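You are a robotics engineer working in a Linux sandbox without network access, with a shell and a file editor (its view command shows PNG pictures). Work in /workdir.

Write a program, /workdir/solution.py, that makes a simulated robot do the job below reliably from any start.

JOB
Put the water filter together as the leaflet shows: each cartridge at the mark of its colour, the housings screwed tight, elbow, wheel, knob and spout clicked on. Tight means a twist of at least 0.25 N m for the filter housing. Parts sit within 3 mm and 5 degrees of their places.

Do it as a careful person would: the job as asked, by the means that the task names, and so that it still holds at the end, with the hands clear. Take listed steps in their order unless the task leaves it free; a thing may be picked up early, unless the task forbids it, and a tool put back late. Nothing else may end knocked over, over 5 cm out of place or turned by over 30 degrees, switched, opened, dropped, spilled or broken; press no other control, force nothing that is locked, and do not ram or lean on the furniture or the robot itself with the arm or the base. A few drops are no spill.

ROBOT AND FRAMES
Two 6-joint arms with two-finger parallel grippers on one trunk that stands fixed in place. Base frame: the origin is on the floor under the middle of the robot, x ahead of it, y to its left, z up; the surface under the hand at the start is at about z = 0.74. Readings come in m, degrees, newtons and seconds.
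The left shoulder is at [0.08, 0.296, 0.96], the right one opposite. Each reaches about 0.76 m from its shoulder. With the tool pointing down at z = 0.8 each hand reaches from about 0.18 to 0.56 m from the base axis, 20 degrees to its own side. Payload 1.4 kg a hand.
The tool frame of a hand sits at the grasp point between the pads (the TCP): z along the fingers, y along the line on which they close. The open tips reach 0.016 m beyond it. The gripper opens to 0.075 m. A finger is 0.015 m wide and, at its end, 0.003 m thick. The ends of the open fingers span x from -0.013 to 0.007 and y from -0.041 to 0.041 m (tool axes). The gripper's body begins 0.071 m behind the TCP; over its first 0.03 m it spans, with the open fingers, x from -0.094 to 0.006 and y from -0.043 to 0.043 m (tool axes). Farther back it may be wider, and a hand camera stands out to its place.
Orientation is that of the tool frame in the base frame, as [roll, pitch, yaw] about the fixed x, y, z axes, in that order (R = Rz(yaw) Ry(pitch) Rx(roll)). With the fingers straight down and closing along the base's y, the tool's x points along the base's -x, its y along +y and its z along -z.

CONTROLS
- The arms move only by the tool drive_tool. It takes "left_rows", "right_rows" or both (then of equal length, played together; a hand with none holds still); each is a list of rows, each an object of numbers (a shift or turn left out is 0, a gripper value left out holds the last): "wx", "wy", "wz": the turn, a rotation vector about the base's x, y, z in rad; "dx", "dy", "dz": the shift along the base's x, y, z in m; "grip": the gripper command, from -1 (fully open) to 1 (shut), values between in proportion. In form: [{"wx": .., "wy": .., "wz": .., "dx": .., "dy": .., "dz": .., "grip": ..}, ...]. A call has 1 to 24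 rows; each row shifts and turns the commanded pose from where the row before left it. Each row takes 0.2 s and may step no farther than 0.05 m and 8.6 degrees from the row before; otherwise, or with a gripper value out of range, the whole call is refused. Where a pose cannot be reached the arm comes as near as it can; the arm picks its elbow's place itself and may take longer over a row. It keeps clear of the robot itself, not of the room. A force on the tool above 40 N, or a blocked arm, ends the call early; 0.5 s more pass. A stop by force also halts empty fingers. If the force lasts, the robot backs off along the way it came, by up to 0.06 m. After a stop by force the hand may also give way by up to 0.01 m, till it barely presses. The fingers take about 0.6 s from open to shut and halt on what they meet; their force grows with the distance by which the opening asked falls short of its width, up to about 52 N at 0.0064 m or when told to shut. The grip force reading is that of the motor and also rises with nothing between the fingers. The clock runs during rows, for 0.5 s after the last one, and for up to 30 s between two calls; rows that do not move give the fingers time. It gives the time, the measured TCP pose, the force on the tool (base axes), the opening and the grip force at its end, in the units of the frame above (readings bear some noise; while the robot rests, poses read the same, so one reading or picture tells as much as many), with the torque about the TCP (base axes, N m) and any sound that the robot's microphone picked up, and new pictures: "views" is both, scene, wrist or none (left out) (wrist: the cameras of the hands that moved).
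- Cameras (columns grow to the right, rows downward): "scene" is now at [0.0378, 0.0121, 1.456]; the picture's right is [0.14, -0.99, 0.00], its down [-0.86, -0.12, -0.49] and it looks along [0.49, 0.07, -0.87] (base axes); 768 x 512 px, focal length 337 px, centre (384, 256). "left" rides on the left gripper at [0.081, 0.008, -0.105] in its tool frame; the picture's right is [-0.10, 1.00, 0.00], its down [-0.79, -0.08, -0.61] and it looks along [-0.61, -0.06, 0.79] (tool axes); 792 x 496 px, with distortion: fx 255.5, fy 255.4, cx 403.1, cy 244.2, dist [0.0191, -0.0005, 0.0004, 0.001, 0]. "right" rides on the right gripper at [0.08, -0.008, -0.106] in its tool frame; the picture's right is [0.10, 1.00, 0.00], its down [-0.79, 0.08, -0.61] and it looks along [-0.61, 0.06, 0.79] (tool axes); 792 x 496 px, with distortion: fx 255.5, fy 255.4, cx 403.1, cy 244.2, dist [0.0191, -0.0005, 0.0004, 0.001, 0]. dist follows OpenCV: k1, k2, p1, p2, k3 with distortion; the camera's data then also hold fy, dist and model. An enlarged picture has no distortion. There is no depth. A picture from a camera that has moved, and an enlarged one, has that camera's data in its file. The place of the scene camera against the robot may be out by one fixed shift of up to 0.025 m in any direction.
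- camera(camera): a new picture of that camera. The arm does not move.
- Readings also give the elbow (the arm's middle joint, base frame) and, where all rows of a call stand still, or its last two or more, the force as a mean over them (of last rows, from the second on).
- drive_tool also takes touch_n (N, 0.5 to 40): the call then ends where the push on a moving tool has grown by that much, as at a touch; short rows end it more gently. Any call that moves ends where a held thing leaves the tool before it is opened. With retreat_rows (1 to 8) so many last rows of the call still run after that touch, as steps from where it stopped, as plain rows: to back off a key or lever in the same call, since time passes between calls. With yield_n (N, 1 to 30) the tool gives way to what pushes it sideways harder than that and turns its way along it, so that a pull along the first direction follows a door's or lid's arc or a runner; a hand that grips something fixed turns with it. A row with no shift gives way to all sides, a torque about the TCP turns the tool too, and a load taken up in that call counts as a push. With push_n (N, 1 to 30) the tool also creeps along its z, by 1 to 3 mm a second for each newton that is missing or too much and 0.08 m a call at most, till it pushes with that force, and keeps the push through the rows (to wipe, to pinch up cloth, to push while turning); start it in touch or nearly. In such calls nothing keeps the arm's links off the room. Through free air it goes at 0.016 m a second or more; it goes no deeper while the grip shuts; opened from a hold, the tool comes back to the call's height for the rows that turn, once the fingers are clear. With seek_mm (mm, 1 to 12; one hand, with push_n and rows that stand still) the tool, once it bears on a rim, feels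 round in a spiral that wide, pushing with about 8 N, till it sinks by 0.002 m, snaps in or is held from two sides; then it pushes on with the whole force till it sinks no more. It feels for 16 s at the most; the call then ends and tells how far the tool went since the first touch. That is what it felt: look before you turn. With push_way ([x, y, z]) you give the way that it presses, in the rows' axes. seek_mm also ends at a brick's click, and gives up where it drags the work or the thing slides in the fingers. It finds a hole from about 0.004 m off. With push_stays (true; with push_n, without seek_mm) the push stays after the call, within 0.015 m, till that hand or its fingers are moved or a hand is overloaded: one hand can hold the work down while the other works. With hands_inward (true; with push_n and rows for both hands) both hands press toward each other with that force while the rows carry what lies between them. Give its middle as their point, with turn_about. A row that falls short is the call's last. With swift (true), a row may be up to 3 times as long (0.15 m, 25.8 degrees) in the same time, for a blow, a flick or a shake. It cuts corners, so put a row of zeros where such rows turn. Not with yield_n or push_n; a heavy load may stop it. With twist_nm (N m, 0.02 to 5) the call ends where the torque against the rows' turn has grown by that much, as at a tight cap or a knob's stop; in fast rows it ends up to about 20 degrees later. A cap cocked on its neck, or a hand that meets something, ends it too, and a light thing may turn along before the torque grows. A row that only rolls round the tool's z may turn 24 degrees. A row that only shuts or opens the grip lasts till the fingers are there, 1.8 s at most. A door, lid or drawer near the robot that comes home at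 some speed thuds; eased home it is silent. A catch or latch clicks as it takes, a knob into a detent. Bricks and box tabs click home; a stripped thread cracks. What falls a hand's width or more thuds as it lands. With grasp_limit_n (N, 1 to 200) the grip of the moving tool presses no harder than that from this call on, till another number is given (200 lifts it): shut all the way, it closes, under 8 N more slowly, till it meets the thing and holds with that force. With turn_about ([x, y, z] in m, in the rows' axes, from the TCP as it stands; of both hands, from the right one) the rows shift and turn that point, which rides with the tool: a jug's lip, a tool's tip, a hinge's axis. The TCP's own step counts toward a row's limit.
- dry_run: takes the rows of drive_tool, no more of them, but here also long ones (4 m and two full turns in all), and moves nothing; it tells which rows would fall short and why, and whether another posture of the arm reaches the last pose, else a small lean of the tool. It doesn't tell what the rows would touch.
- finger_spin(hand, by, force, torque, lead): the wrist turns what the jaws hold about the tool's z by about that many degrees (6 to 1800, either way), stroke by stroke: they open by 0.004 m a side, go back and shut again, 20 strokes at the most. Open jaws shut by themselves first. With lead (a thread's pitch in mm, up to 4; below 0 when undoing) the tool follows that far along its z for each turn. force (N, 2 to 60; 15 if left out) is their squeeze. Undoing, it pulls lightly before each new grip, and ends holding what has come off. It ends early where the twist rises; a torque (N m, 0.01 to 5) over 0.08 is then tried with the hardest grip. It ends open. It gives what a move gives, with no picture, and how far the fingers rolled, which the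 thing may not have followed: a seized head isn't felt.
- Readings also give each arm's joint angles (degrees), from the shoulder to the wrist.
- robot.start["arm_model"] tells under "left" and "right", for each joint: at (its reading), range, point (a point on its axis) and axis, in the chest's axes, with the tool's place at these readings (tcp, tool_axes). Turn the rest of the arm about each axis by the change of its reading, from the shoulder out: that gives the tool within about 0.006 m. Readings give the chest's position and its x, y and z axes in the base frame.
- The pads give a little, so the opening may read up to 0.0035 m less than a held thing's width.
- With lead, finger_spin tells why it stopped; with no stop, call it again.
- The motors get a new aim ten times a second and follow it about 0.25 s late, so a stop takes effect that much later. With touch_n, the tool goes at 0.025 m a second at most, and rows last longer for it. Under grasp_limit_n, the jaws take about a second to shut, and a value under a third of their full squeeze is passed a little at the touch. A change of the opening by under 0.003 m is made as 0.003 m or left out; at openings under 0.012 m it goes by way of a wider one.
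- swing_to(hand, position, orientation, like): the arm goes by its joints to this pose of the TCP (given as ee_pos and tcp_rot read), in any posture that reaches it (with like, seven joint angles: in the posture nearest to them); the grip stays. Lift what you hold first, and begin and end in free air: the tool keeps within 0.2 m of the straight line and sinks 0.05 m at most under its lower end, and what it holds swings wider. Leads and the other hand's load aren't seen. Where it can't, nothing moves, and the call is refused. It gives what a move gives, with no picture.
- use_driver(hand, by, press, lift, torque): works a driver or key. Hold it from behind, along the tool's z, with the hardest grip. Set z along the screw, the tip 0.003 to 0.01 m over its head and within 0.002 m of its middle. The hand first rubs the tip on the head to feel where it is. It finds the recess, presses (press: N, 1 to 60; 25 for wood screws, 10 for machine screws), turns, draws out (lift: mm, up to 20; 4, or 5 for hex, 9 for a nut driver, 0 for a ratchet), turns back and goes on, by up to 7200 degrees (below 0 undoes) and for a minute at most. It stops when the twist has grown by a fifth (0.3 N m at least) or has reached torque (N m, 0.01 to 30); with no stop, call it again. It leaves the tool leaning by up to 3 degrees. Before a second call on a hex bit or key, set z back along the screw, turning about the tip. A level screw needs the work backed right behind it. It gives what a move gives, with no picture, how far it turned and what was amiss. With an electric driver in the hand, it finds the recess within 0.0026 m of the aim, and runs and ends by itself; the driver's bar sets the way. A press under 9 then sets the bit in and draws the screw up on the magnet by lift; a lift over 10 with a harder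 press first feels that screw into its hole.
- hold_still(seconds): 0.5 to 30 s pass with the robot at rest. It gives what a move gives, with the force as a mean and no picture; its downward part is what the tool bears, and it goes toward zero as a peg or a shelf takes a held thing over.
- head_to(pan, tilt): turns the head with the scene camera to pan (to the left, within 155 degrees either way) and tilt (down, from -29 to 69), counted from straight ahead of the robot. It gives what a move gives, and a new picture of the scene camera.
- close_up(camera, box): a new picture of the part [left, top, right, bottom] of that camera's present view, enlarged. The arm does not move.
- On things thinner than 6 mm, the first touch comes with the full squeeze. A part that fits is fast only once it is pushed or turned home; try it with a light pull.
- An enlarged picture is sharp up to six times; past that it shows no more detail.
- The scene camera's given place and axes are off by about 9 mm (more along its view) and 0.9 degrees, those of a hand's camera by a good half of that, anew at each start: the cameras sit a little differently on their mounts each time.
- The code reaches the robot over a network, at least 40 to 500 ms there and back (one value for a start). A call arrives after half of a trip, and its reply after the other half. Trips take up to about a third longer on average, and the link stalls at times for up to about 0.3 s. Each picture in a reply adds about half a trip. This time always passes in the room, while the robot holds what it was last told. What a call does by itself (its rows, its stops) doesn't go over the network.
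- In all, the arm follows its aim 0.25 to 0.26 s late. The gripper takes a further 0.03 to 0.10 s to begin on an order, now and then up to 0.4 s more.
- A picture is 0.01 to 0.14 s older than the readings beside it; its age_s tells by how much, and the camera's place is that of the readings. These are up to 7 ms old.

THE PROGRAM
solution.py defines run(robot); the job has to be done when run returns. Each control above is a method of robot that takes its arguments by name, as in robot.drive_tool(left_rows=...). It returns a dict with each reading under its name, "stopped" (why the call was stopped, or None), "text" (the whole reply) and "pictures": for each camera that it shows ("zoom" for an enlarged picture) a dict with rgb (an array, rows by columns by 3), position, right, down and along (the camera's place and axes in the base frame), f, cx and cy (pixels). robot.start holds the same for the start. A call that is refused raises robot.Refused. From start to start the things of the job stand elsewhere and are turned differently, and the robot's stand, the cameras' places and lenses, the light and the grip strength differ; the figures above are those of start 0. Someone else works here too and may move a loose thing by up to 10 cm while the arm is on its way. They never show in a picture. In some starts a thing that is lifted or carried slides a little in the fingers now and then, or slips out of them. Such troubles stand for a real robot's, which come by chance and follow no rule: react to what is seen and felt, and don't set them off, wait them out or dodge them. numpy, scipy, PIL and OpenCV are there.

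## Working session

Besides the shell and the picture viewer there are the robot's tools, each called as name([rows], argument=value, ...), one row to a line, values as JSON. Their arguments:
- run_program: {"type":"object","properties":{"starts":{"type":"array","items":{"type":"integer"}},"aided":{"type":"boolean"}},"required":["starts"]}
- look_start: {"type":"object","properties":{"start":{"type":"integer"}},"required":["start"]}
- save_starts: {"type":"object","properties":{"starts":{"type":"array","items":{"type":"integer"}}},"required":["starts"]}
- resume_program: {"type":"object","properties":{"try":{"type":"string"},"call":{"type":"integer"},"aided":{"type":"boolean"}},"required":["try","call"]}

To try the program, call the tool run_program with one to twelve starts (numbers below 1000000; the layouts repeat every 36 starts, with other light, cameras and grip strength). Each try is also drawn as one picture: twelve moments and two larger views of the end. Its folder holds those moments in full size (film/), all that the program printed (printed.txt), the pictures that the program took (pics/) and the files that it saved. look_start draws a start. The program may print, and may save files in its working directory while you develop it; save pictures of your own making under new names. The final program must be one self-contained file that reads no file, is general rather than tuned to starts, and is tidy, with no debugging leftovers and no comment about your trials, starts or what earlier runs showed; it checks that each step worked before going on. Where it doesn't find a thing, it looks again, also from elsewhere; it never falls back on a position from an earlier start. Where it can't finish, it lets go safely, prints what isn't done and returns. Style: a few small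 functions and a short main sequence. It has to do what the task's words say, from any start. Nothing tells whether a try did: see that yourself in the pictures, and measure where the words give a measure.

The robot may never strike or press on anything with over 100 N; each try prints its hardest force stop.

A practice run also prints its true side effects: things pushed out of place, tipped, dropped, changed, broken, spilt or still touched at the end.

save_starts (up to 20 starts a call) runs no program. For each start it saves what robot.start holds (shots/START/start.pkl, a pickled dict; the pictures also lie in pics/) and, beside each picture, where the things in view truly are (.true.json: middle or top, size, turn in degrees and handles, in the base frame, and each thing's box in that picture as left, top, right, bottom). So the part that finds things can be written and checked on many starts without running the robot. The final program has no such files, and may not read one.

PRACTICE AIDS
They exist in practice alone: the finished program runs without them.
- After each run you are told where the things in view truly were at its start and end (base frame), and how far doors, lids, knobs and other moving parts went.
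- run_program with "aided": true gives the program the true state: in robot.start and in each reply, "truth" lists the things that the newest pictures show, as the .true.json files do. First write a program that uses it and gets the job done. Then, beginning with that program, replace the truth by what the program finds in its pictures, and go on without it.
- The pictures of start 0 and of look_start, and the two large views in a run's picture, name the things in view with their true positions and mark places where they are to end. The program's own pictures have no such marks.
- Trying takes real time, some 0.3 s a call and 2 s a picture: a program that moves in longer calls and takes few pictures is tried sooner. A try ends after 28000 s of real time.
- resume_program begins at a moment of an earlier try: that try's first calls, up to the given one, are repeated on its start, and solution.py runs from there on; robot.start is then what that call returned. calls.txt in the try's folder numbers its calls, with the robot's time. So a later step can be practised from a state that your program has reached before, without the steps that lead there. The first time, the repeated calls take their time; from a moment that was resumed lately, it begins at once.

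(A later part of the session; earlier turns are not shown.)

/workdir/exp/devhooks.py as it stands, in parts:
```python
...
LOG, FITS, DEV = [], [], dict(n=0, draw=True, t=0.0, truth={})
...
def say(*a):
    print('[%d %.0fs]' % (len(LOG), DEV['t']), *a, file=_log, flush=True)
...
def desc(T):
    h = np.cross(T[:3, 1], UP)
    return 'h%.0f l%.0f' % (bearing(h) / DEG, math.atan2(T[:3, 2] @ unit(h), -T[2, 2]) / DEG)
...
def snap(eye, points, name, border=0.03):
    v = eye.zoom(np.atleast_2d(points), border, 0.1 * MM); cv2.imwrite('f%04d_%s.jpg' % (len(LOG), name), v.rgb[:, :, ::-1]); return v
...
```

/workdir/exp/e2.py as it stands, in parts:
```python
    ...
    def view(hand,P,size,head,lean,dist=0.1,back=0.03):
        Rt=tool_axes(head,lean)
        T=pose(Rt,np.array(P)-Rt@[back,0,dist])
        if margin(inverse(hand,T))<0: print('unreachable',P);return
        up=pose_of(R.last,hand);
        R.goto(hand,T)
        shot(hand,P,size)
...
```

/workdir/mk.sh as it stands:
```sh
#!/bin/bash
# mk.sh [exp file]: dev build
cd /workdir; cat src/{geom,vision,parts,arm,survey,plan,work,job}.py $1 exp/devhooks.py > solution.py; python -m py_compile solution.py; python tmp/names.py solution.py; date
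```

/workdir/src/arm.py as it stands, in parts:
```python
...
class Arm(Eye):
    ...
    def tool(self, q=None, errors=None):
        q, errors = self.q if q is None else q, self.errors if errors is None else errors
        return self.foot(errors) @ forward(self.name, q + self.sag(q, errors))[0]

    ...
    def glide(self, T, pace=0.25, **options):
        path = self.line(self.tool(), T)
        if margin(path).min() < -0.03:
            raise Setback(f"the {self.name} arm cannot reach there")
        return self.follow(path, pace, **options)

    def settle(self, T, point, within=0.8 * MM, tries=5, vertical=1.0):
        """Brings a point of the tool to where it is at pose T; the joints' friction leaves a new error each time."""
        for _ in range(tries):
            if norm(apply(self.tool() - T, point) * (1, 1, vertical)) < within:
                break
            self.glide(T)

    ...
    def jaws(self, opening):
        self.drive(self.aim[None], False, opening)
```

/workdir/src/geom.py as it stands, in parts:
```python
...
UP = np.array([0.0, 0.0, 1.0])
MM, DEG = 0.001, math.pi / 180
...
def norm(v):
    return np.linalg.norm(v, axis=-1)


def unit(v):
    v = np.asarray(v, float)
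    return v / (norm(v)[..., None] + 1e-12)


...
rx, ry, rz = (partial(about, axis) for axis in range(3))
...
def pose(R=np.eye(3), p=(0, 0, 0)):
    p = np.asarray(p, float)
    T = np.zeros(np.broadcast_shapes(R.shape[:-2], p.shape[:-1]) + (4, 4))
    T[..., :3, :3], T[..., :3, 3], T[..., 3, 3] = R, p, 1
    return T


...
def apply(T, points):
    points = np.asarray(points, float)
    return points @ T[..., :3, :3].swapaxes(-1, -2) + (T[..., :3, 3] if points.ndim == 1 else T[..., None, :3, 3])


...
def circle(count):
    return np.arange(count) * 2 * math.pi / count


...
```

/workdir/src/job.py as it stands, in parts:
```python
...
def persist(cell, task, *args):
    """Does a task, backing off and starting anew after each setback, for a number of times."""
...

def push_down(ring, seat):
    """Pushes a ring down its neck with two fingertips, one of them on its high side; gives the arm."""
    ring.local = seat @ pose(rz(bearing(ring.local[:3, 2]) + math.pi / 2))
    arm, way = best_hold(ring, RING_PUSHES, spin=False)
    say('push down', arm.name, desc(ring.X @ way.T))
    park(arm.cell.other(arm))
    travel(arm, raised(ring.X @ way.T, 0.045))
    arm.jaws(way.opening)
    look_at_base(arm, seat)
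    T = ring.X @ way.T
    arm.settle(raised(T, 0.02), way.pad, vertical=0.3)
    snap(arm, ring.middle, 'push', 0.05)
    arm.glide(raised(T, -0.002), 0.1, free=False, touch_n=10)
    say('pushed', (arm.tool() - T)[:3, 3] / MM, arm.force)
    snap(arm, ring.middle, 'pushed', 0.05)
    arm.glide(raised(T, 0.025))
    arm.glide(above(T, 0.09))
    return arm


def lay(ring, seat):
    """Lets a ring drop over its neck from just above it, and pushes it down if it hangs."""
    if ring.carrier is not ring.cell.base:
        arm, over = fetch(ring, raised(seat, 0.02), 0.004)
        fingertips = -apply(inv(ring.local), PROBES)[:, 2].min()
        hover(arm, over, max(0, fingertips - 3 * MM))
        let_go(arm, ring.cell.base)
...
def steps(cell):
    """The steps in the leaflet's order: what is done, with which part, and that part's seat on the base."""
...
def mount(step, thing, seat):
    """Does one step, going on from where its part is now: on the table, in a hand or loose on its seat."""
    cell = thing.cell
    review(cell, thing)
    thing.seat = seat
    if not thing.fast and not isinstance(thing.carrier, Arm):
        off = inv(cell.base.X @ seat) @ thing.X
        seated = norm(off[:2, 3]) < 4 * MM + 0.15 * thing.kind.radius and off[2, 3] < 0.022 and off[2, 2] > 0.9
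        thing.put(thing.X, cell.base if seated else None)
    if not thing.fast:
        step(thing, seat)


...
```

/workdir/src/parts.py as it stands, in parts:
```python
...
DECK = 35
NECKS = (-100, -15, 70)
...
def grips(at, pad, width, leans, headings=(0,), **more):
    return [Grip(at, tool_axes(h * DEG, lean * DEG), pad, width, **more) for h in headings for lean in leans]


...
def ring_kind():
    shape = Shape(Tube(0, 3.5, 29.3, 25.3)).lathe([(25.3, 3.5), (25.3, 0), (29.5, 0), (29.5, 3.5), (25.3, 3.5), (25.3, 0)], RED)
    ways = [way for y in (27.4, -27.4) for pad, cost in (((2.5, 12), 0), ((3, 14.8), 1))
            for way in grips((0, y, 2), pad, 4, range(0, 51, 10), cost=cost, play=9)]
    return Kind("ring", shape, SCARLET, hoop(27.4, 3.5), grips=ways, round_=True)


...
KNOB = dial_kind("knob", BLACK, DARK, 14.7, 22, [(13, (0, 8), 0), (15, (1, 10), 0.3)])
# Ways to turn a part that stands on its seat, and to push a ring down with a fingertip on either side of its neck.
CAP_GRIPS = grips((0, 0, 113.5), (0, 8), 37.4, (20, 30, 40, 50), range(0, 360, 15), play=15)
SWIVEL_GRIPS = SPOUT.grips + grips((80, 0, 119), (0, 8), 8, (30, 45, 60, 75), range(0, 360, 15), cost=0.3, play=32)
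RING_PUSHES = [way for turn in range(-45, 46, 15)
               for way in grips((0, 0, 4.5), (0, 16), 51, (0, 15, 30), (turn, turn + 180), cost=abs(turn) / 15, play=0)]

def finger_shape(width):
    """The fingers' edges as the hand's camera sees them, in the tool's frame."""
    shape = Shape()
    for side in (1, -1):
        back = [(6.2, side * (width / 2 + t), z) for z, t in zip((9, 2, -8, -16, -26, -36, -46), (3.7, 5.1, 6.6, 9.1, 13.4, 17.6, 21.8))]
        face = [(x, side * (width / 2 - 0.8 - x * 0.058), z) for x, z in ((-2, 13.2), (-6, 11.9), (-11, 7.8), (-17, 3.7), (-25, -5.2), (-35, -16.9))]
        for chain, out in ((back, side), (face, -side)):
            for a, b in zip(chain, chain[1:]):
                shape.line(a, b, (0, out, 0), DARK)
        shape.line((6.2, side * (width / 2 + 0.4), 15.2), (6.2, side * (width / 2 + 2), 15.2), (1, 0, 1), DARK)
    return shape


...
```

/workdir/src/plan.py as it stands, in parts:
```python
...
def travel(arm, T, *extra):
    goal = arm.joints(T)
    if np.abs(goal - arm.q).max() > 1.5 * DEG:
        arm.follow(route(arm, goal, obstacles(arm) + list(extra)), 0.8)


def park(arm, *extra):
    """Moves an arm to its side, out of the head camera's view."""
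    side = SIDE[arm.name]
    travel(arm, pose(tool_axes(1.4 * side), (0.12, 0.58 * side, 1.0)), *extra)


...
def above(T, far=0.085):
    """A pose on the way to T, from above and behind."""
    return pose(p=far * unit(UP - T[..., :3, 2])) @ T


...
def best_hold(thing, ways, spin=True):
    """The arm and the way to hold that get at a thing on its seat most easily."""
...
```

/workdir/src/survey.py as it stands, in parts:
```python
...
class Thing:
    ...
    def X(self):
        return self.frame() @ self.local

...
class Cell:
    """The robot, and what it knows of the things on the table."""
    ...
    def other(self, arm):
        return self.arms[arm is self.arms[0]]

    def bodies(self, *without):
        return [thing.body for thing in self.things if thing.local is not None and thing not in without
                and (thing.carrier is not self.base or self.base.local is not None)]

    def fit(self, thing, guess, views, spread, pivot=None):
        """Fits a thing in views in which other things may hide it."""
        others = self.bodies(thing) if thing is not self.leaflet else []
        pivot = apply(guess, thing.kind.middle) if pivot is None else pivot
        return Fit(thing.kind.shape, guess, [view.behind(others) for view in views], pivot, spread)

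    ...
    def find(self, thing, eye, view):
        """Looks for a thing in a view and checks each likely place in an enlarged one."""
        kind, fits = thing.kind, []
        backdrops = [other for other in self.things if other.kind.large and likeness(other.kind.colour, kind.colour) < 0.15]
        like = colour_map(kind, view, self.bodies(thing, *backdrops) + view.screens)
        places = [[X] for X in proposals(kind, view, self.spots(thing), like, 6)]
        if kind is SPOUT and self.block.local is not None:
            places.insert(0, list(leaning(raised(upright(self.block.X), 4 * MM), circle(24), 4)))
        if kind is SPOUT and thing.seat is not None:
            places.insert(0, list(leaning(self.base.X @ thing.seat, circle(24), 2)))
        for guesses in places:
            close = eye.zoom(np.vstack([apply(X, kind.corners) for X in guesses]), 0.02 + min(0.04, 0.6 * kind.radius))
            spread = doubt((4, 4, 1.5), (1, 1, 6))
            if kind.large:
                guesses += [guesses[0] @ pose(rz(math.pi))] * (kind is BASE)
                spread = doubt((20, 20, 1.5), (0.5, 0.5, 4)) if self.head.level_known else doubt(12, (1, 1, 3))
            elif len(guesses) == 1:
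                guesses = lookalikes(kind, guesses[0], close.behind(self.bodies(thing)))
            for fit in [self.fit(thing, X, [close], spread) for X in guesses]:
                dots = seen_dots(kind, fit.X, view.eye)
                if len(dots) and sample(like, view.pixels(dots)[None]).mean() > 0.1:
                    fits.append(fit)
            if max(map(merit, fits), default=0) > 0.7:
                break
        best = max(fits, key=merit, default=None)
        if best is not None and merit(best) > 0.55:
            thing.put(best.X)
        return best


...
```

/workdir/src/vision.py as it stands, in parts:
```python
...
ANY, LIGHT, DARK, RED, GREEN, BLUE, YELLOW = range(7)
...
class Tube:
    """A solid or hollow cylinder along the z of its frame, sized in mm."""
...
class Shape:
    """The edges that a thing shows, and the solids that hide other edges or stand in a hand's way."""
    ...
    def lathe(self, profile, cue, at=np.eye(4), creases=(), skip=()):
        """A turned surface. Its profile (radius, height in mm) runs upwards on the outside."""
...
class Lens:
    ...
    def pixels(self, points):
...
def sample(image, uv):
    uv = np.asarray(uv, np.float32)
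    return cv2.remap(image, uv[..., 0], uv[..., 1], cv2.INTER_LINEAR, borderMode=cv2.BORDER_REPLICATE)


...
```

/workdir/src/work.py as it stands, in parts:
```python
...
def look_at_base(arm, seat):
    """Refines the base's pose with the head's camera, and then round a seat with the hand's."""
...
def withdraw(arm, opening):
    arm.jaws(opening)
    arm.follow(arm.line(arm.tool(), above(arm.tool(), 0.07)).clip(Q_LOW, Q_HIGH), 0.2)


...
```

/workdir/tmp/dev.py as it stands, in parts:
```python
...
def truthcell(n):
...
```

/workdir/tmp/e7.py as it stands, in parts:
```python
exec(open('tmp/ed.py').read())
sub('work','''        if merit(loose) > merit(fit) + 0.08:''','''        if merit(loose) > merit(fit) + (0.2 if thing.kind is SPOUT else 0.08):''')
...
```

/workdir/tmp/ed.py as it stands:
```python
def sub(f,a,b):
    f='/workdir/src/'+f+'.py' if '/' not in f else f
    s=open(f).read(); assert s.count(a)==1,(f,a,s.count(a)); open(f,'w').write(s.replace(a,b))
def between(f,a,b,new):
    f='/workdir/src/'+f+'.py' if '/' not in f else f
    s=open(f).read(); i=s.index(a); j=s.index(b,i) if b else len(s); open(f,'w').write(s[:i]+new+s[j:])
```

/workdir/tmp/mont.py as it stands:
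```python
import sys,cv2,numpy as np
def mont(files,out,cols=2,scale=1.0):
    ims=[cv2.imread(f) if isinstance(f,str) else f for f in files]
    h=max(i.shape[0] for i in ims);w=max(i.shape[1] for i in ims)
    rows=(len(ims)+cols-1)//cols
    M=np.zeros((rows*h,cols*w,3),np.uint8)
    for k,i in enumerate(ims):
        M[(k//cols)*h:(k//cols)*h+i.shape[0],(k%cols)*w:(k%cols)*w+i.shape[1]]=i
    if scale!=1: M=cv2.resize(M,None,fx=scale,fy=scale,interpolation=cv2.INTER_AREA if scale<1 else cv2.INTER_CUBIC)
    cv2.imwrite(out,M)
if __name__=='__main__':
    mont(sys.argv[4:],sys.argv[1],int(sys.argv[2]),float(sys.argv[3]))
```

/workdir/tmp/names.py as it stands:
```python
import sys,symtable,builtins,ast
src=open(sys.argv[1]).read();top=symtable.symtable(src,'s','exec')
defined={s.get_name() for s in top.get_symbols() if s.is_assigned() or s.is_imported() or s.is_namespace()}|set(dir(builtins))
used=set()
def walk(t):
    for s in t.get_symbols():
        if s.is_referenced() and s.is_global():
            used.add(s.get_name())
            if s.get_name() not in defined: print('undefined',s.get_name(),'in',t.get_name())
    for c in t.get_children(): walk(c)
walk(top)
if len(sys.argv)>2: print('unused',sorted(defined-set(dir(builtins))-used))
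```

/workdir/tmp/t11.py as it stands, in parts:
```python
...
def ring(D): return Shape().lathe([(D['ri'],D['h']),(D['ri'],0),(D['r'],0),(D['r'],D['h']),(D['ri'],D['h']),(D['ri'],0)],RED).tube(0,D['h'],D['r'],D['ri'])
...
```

```bash
cd /workdir && cat tmp/ed.py && cat > tmp/e1.py <<'EOF'
exec(open('tmp/ed.py').read())
sub('parts','''    shape = Shape(Tube(0, 3.5, 29.3, 25.3)).lathe([(25.3, 3.5), (25.3, 0), (29.5, 0), (29.5, 3.5), (25.3, 3.5), (25.3, 0)], RED)
''','''    shape = Shape(Tube(0, 3.5, 29.3, 25.3))
    shape.lathe([(25.45, 3.5), (25.45, 0), (29.65, 0), (29.65, 3.5), (25.45, 3.5), (25.45, 0)], RED)
''')
between('parts','# Ways to turn a part that stands','CAP_GRIPS =','''# Ways to turn a part that stands on its seat, and to touch a spot with the tips of the shut fingers.
''')
between('parts','RING_PUSHES =','\n\n\ndef finger_shape','''TOUCHES = grips((0, 0, 0), (5, 16), 0, range(0, 61, 10), play=0)''')
between('job','def push_down','def lay','''def push_down(ring, seat):
    """Wipes a hanging ring's high side outwards off the neck's rim with the shut fingers; gives the arm."""
    base, (normal, middle) = ring.cell.base, ring.local[:3, 2:].T
    out = unit((seat[:3, 3] - middle - 0.01 * normal) * (1, 1, 0))
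    high = middle + 0.028 * unit(out - normal * (normal @ out)) + 3.5 * MM * normal
    spot = copy.copy(ring)
    spot.local = pose(p=high + 5 * MM * UP)
    arm, way = best_hold(spot, TOUCHES)
    say('push down', arm.name, desc(spot.X @ way.T), out, (high - seat[:3, 3]) / MM)
    park(arm.cell.other(arm))
    travel(arm, above(spot.X @ way.T))
    arm.jaws(0)
    look_at_base(arm, seat)
    over, down, outside = base.X @ pose(spot.local[:3, :3], [spot.local[:3, 3], high - 5 * MM * UP, seat[:3, 3] + 0.029 * out + 0.009 * UP]) @ way.T
    arm.settle(over, way.pad)
    snap(arm, ring.middle, 'push', 0.05)
    for T in (down, outside):
        arm.glide(T, 0.1, free=False)
        say('pushed', apply(arm.tool() - T, way.pad) / MM, arm.force)
        snap(arm, ring.middle, 'pushed', 0.05)
    arm.glide(pose(p=(over - outside)[:3, 3] * UP) @ outside)
    withdraw(arm, 0.013)
    return arm


''')
sub('job','off[2, 2] > 0.9','off[2, 2] > 0.85')
sub('survey','''                if len(dots) and sample(like, view.pixels(dots)[None]).mean() > 0.1:
''','''                taken = any(norm(apply(fit.X - X, kind.middle)) < 0.012 for shape, X in self.bodies(thing) if shape is kind.shape)
                if len(dots) and sample(like, view.pixels(dots)[None]).mean() > 0.1 and not taken:
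''')
EOF
python tmp/e1.py; grep -n "TOUCHES\|CAP_GRIPS\|SWIVEL_GRIPS" src/*.py; cat exp/tail.py
```

```text
def sub(f,a,b):
    f='/workdir/src/'+f+'.py' if '/' not in f else f
    s=open(f).read(); assert s.count(a)==1,(f,a,s.count(a)); open(f,'w').write(s.replace(a,b))
def between(f,a,b,new):
    f='/workdir/src/'+f+'.py' if '/' not in f else f
    s=open(f).read(); i=s.index(a); j=s.index(b,i) if b else len(s); open(f,'w').write(s[:i]+new+s[j:])
src/job.py:181:    arm, way = best_hold(spot, TOUCHES)
src/job.py:256:    arm, way, angle = stroke(housing, CAP_GRIPS, -120 * DEG)
src/job.py:300:        arm, way, angle = stroke(spout, SWIVEL_GRIPS, -wrong - math.copysign(2 * DEG, wrong))
src/parts.py:167:CAP_GRIPS = grips((0, 0, 113.5), (0, 8), 37.4, (20, 30, 40, 50), range(0, 360, 15), play=15)
src/parts.py:168:SWIVEL_GRIPS = SPOUT.grips + grips((80, 0, 119), (0, 8), 8, (30, 45, 60, 75), range(0, 360, 15), cost=0.3, play=32)
src/parts.py:169:TOUCHES = grips((0, 0, 0), (5, 16), 0, range(0, 61, 10), play=0)


def run(robot):
    cell = Cell(robot)
    DEV['draw'] = False
    for arm in cell.arms:
        persist(cell, calibrate, arm)
    persist(cell, survey, cell)
    DEV['draw'] = True
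    plan = steps(cell)
    for kind, seat in [(HOUSING, shift(x, 0, DECK + 4)) for x in NECKS] + [(KNOB, shift(160, -28, DECK))]:
        ghost = Thing(cell, kind)
        ghost.local, ghost.carrier, ghost.fast = seat, cell.base, True
        cell.things.append(ghost)
    for i in (9, 12):
        say('=== STEP', i, plan[i][1].kind.name)
        try:
            persist(cell, mount, *plan[i])
        except Setback as trouble:
            print(f"Stopped: {trouble}.")
    persist(cell, stand_back, cell)
    snap(cell.head, apply(cell.base.X, lattice((-.2, .2), (-.06, .06), (0, .2))), 'end')
    print(cell.elbow.fast, cell.spout.fast, true_turn(), 'setbacks', DEV.get('setbacks', 0))
    pickle.dump(([(t.local, t.carrier is not None) for t in cell.things], cell.head.mount), open('tail.pkl', 'wb'))
```

```bash
cd /workdir && cat > exp/rings.py <<'EOF'


MISS = 1
_hover = hover
def hover(arm, seat, height):
    rng = arm.cell.chance
    d = rz(rng.uniform(0, 6.3))[:, 0] * rng.uniform(1.5, 6) * MM * MISS
    say('miss', d / MM)
    _hover(arm, pose(p=d) @ seat, height)


def run(robot):
    cell = Cell(robot)
    DEV['draw'] = False
    for arm in cell.arms:
        persist(cell, calibrate, arm)
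    persist(cell, survey, cell)
    DEV['draw'] = True
    cell.chance = np.random.default_rng(int(abs(cell.base.X[0, 3]) * 1e6))
    plan = steps(cell)
    for i in range(3):
        say('=== STEP', i, plan[i][1].kind.name)
        try:
            persist(cell, mount, *plan[i])
        except Setback as trouble:
            print(f"Stopped: {trouble}.")
    persist(cell, stand_back, cell)
    print([r.fast for r in cell.rings], 'setbacks', DEV.get('setbacks', 0))
EOF
cat > tmp/t93.py <<'EOF'
exec(open('tmp/dev.py').read())
say=lambda *a:None
for n in (32,33,34,35,14,17,18,19,0,1,4):
    cell=truthcell(n);res=[]
    for x in NECKS:
        s=''
        for a in circle(8):
            spot=copy.copy(cell.rings[0]);spot.carrier=cell.base;spot.local=pose(p=(x*MM,0,(DECK+25)*MM)+0.026*rz(a)[:,0])
            try: arm,way=best_hold(spot,TOUCHES);s+=' '+desc(spot.X@way.T).split()[1]
            except Setback: s+=' --'
        res.append(s)
    print(n,res)
EOF
python tmp/t93.py; ./mk.sh exp/rings.py
```

```text
32 [' l50 l50 l50 l50 l50 l50 l50 l50', ' l50 l50 l50 l50 l50 l50 l50 l50', ' l50 l50 l50 l50 l50 l50 l50 l50']
33 [' l50 l50 l50 l50 l50 l50 l50 l50', ' l50 l50 l50 l50 l50 l50 l50 l50', ' l50 l50 l50 l50 l50 l50 l50 l50']
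34 [' l40 l50 l40 l40 l40 l40 l40 l40', ' l50 l40 l40 l50 l50 l40 l40 l50', ' l50 l40 l40 l40 l50 l50 l50 l50']
35 [' l50 l50 l60 l50 l50 l50 l50 l50', ' l50 l50 l50 l50 l50 l50 l50 l50', ' l50 l50 l50 l50 l50 l50 l50 l50']
14 [' l50 l50 l50 l50 l50 l50 l50 l50', ' l50 l50 l50 l50 l50 l50 l50 l50', ' l50 l60 l40 l50 l50 l50 l50 l50']
17 [' l50 l50 l50 l50 l50 l50 l50 l50', ' l60 l60 l60 l60 l50 l50 l50 l50', ' l50 l60 l60 l60 l60 l50 l50 l50']
18 [' l50 l50 l50 l50 l50 l50 l50 l50', ' l50 l50 l50 l50 l50 l50 l50 l50', ' l50 l50 l50 l50 l50 l50 l50 l50']
19 [' l50 l40 l40 l40 l50 l50 l50 l50', ' l50 l50 l40 l50 l50 l50 l50 l50', ' l50 l50 l50 l50 l50 l50 l40 l40']
0 [' l50 l50 l50 l50 l50 l50 l50 l50', ' l50 l50 l50 l50 l50 l50 l40 l50', ' l50 l50 l50 l50 l50 l50 l50 l50']
1 [' l50 l50 l50 l50 l50 l60 l60 l60', ' l50 l50 l50 l50 l50 l50 l50 l50', ' l50 l50 l50 l50 l50 l50 l50 l50']
4 [' l40 l40 l40 l40 l40 l40 l30 l40', ' l40 l50 l50 l40 l40 l40 l40 l40', ' l50 l50 l50 l50 l40 l40 l40 l40']
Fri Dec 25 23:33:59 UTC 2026
```

```bash
cd /workdir && cat > tmp/e1.py <<'EOF'
exec(open('tmp/ed.py').read())
sub('parts','TOUCHES = grips((0, 0, 0), (5, 16), 0, range(0, 61, 10), play=0)','TOUCHES = [way for lean in range(10, 61, 10) for way in grips((0, 0, 0), (5, 16), 0, [lean], cost=lean / 60, play=0)]')
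EOF
python tmp/e1.py; python tmp/t93.py; ./mk.sh exp/rings.py
```

```text
32 [' l40 l40 l40 l40 l40 l40 l40 l50', ' l40 l40 l40 l40 l50 l50 l50 l50', ' l40 l30 l30 l40 l40 l40 l40 l40']
33 [' l40 l40 l30 l30 l40 l40 l40 l40', ' l40 l40 l40 l40 l40 l50 l50 l50', ' l40 l30 l30 l40 l40 l40 l40 l40']
34 [' l10 l20 l20 l10 l10 l10 l10 l10', ' l20 l20 l20 l20 l20 l10 l10 l20', ' l30 l30 l30 l30 l20 l20 l20 l20']
35 [' l30 l30 l30 l30 l30 l30 l30 l30', ' l30 l30 l40 l40 l30 l30 l30 l30', ' l20 l30 l30 l30 l30 l20 l20 l20']
14 [' l30 l30 l30 l30 l20 l20 l20 l20', ' l30 l30 l30 l30 l30 l30 l30 l30', ' l30 l30 l30 l40 l30 l30 l30 l30']
17 [' l40 l40 l40 l40 l40 l30 l30 l40', ' l50 l50 l50 l50 l50 l40 l40 l40', ' l40 l50 l50 l50 l50 l40 l40 l40']
18 [' l30 l30 l30 l30 l30 l30 l20 l30', ' l30 l30 l30 l30 l30 l30 l30 l30', ' l30 l40 l40 l30 l30 l30 l30 l30']
19 [' l30 l30 l30 l30 l20 l20 l20 l20', ' l20 l30 l30 l30 l30 l20 l20 l20', ' l20 l20 l20 l20 l20 l20 l10 l10']
0 [' l20 l20 l30 l30 l20 l20 l20 l20', ' l20 l20 l30 l20 l20 l20 l20 l20', ' l20 l30 l30 l30 l20 l20 l20 l20']
1 [' l40 l40 l40 l40 l50 l50 l50 l40', ' l30 l30 l30 l30 l40 l40 l40 l30', ' l30 l20 l20 l30 l30 l30 l30 l30']
4 [' l10 l10 l10 l10 l10 l10 l10 l10', ' l10 l20 l20 l10 l10 l10 l10 l10', ' l20 l20 l20 l20 l10 l10 l10 l10']
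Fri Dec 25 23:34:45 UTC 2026
```

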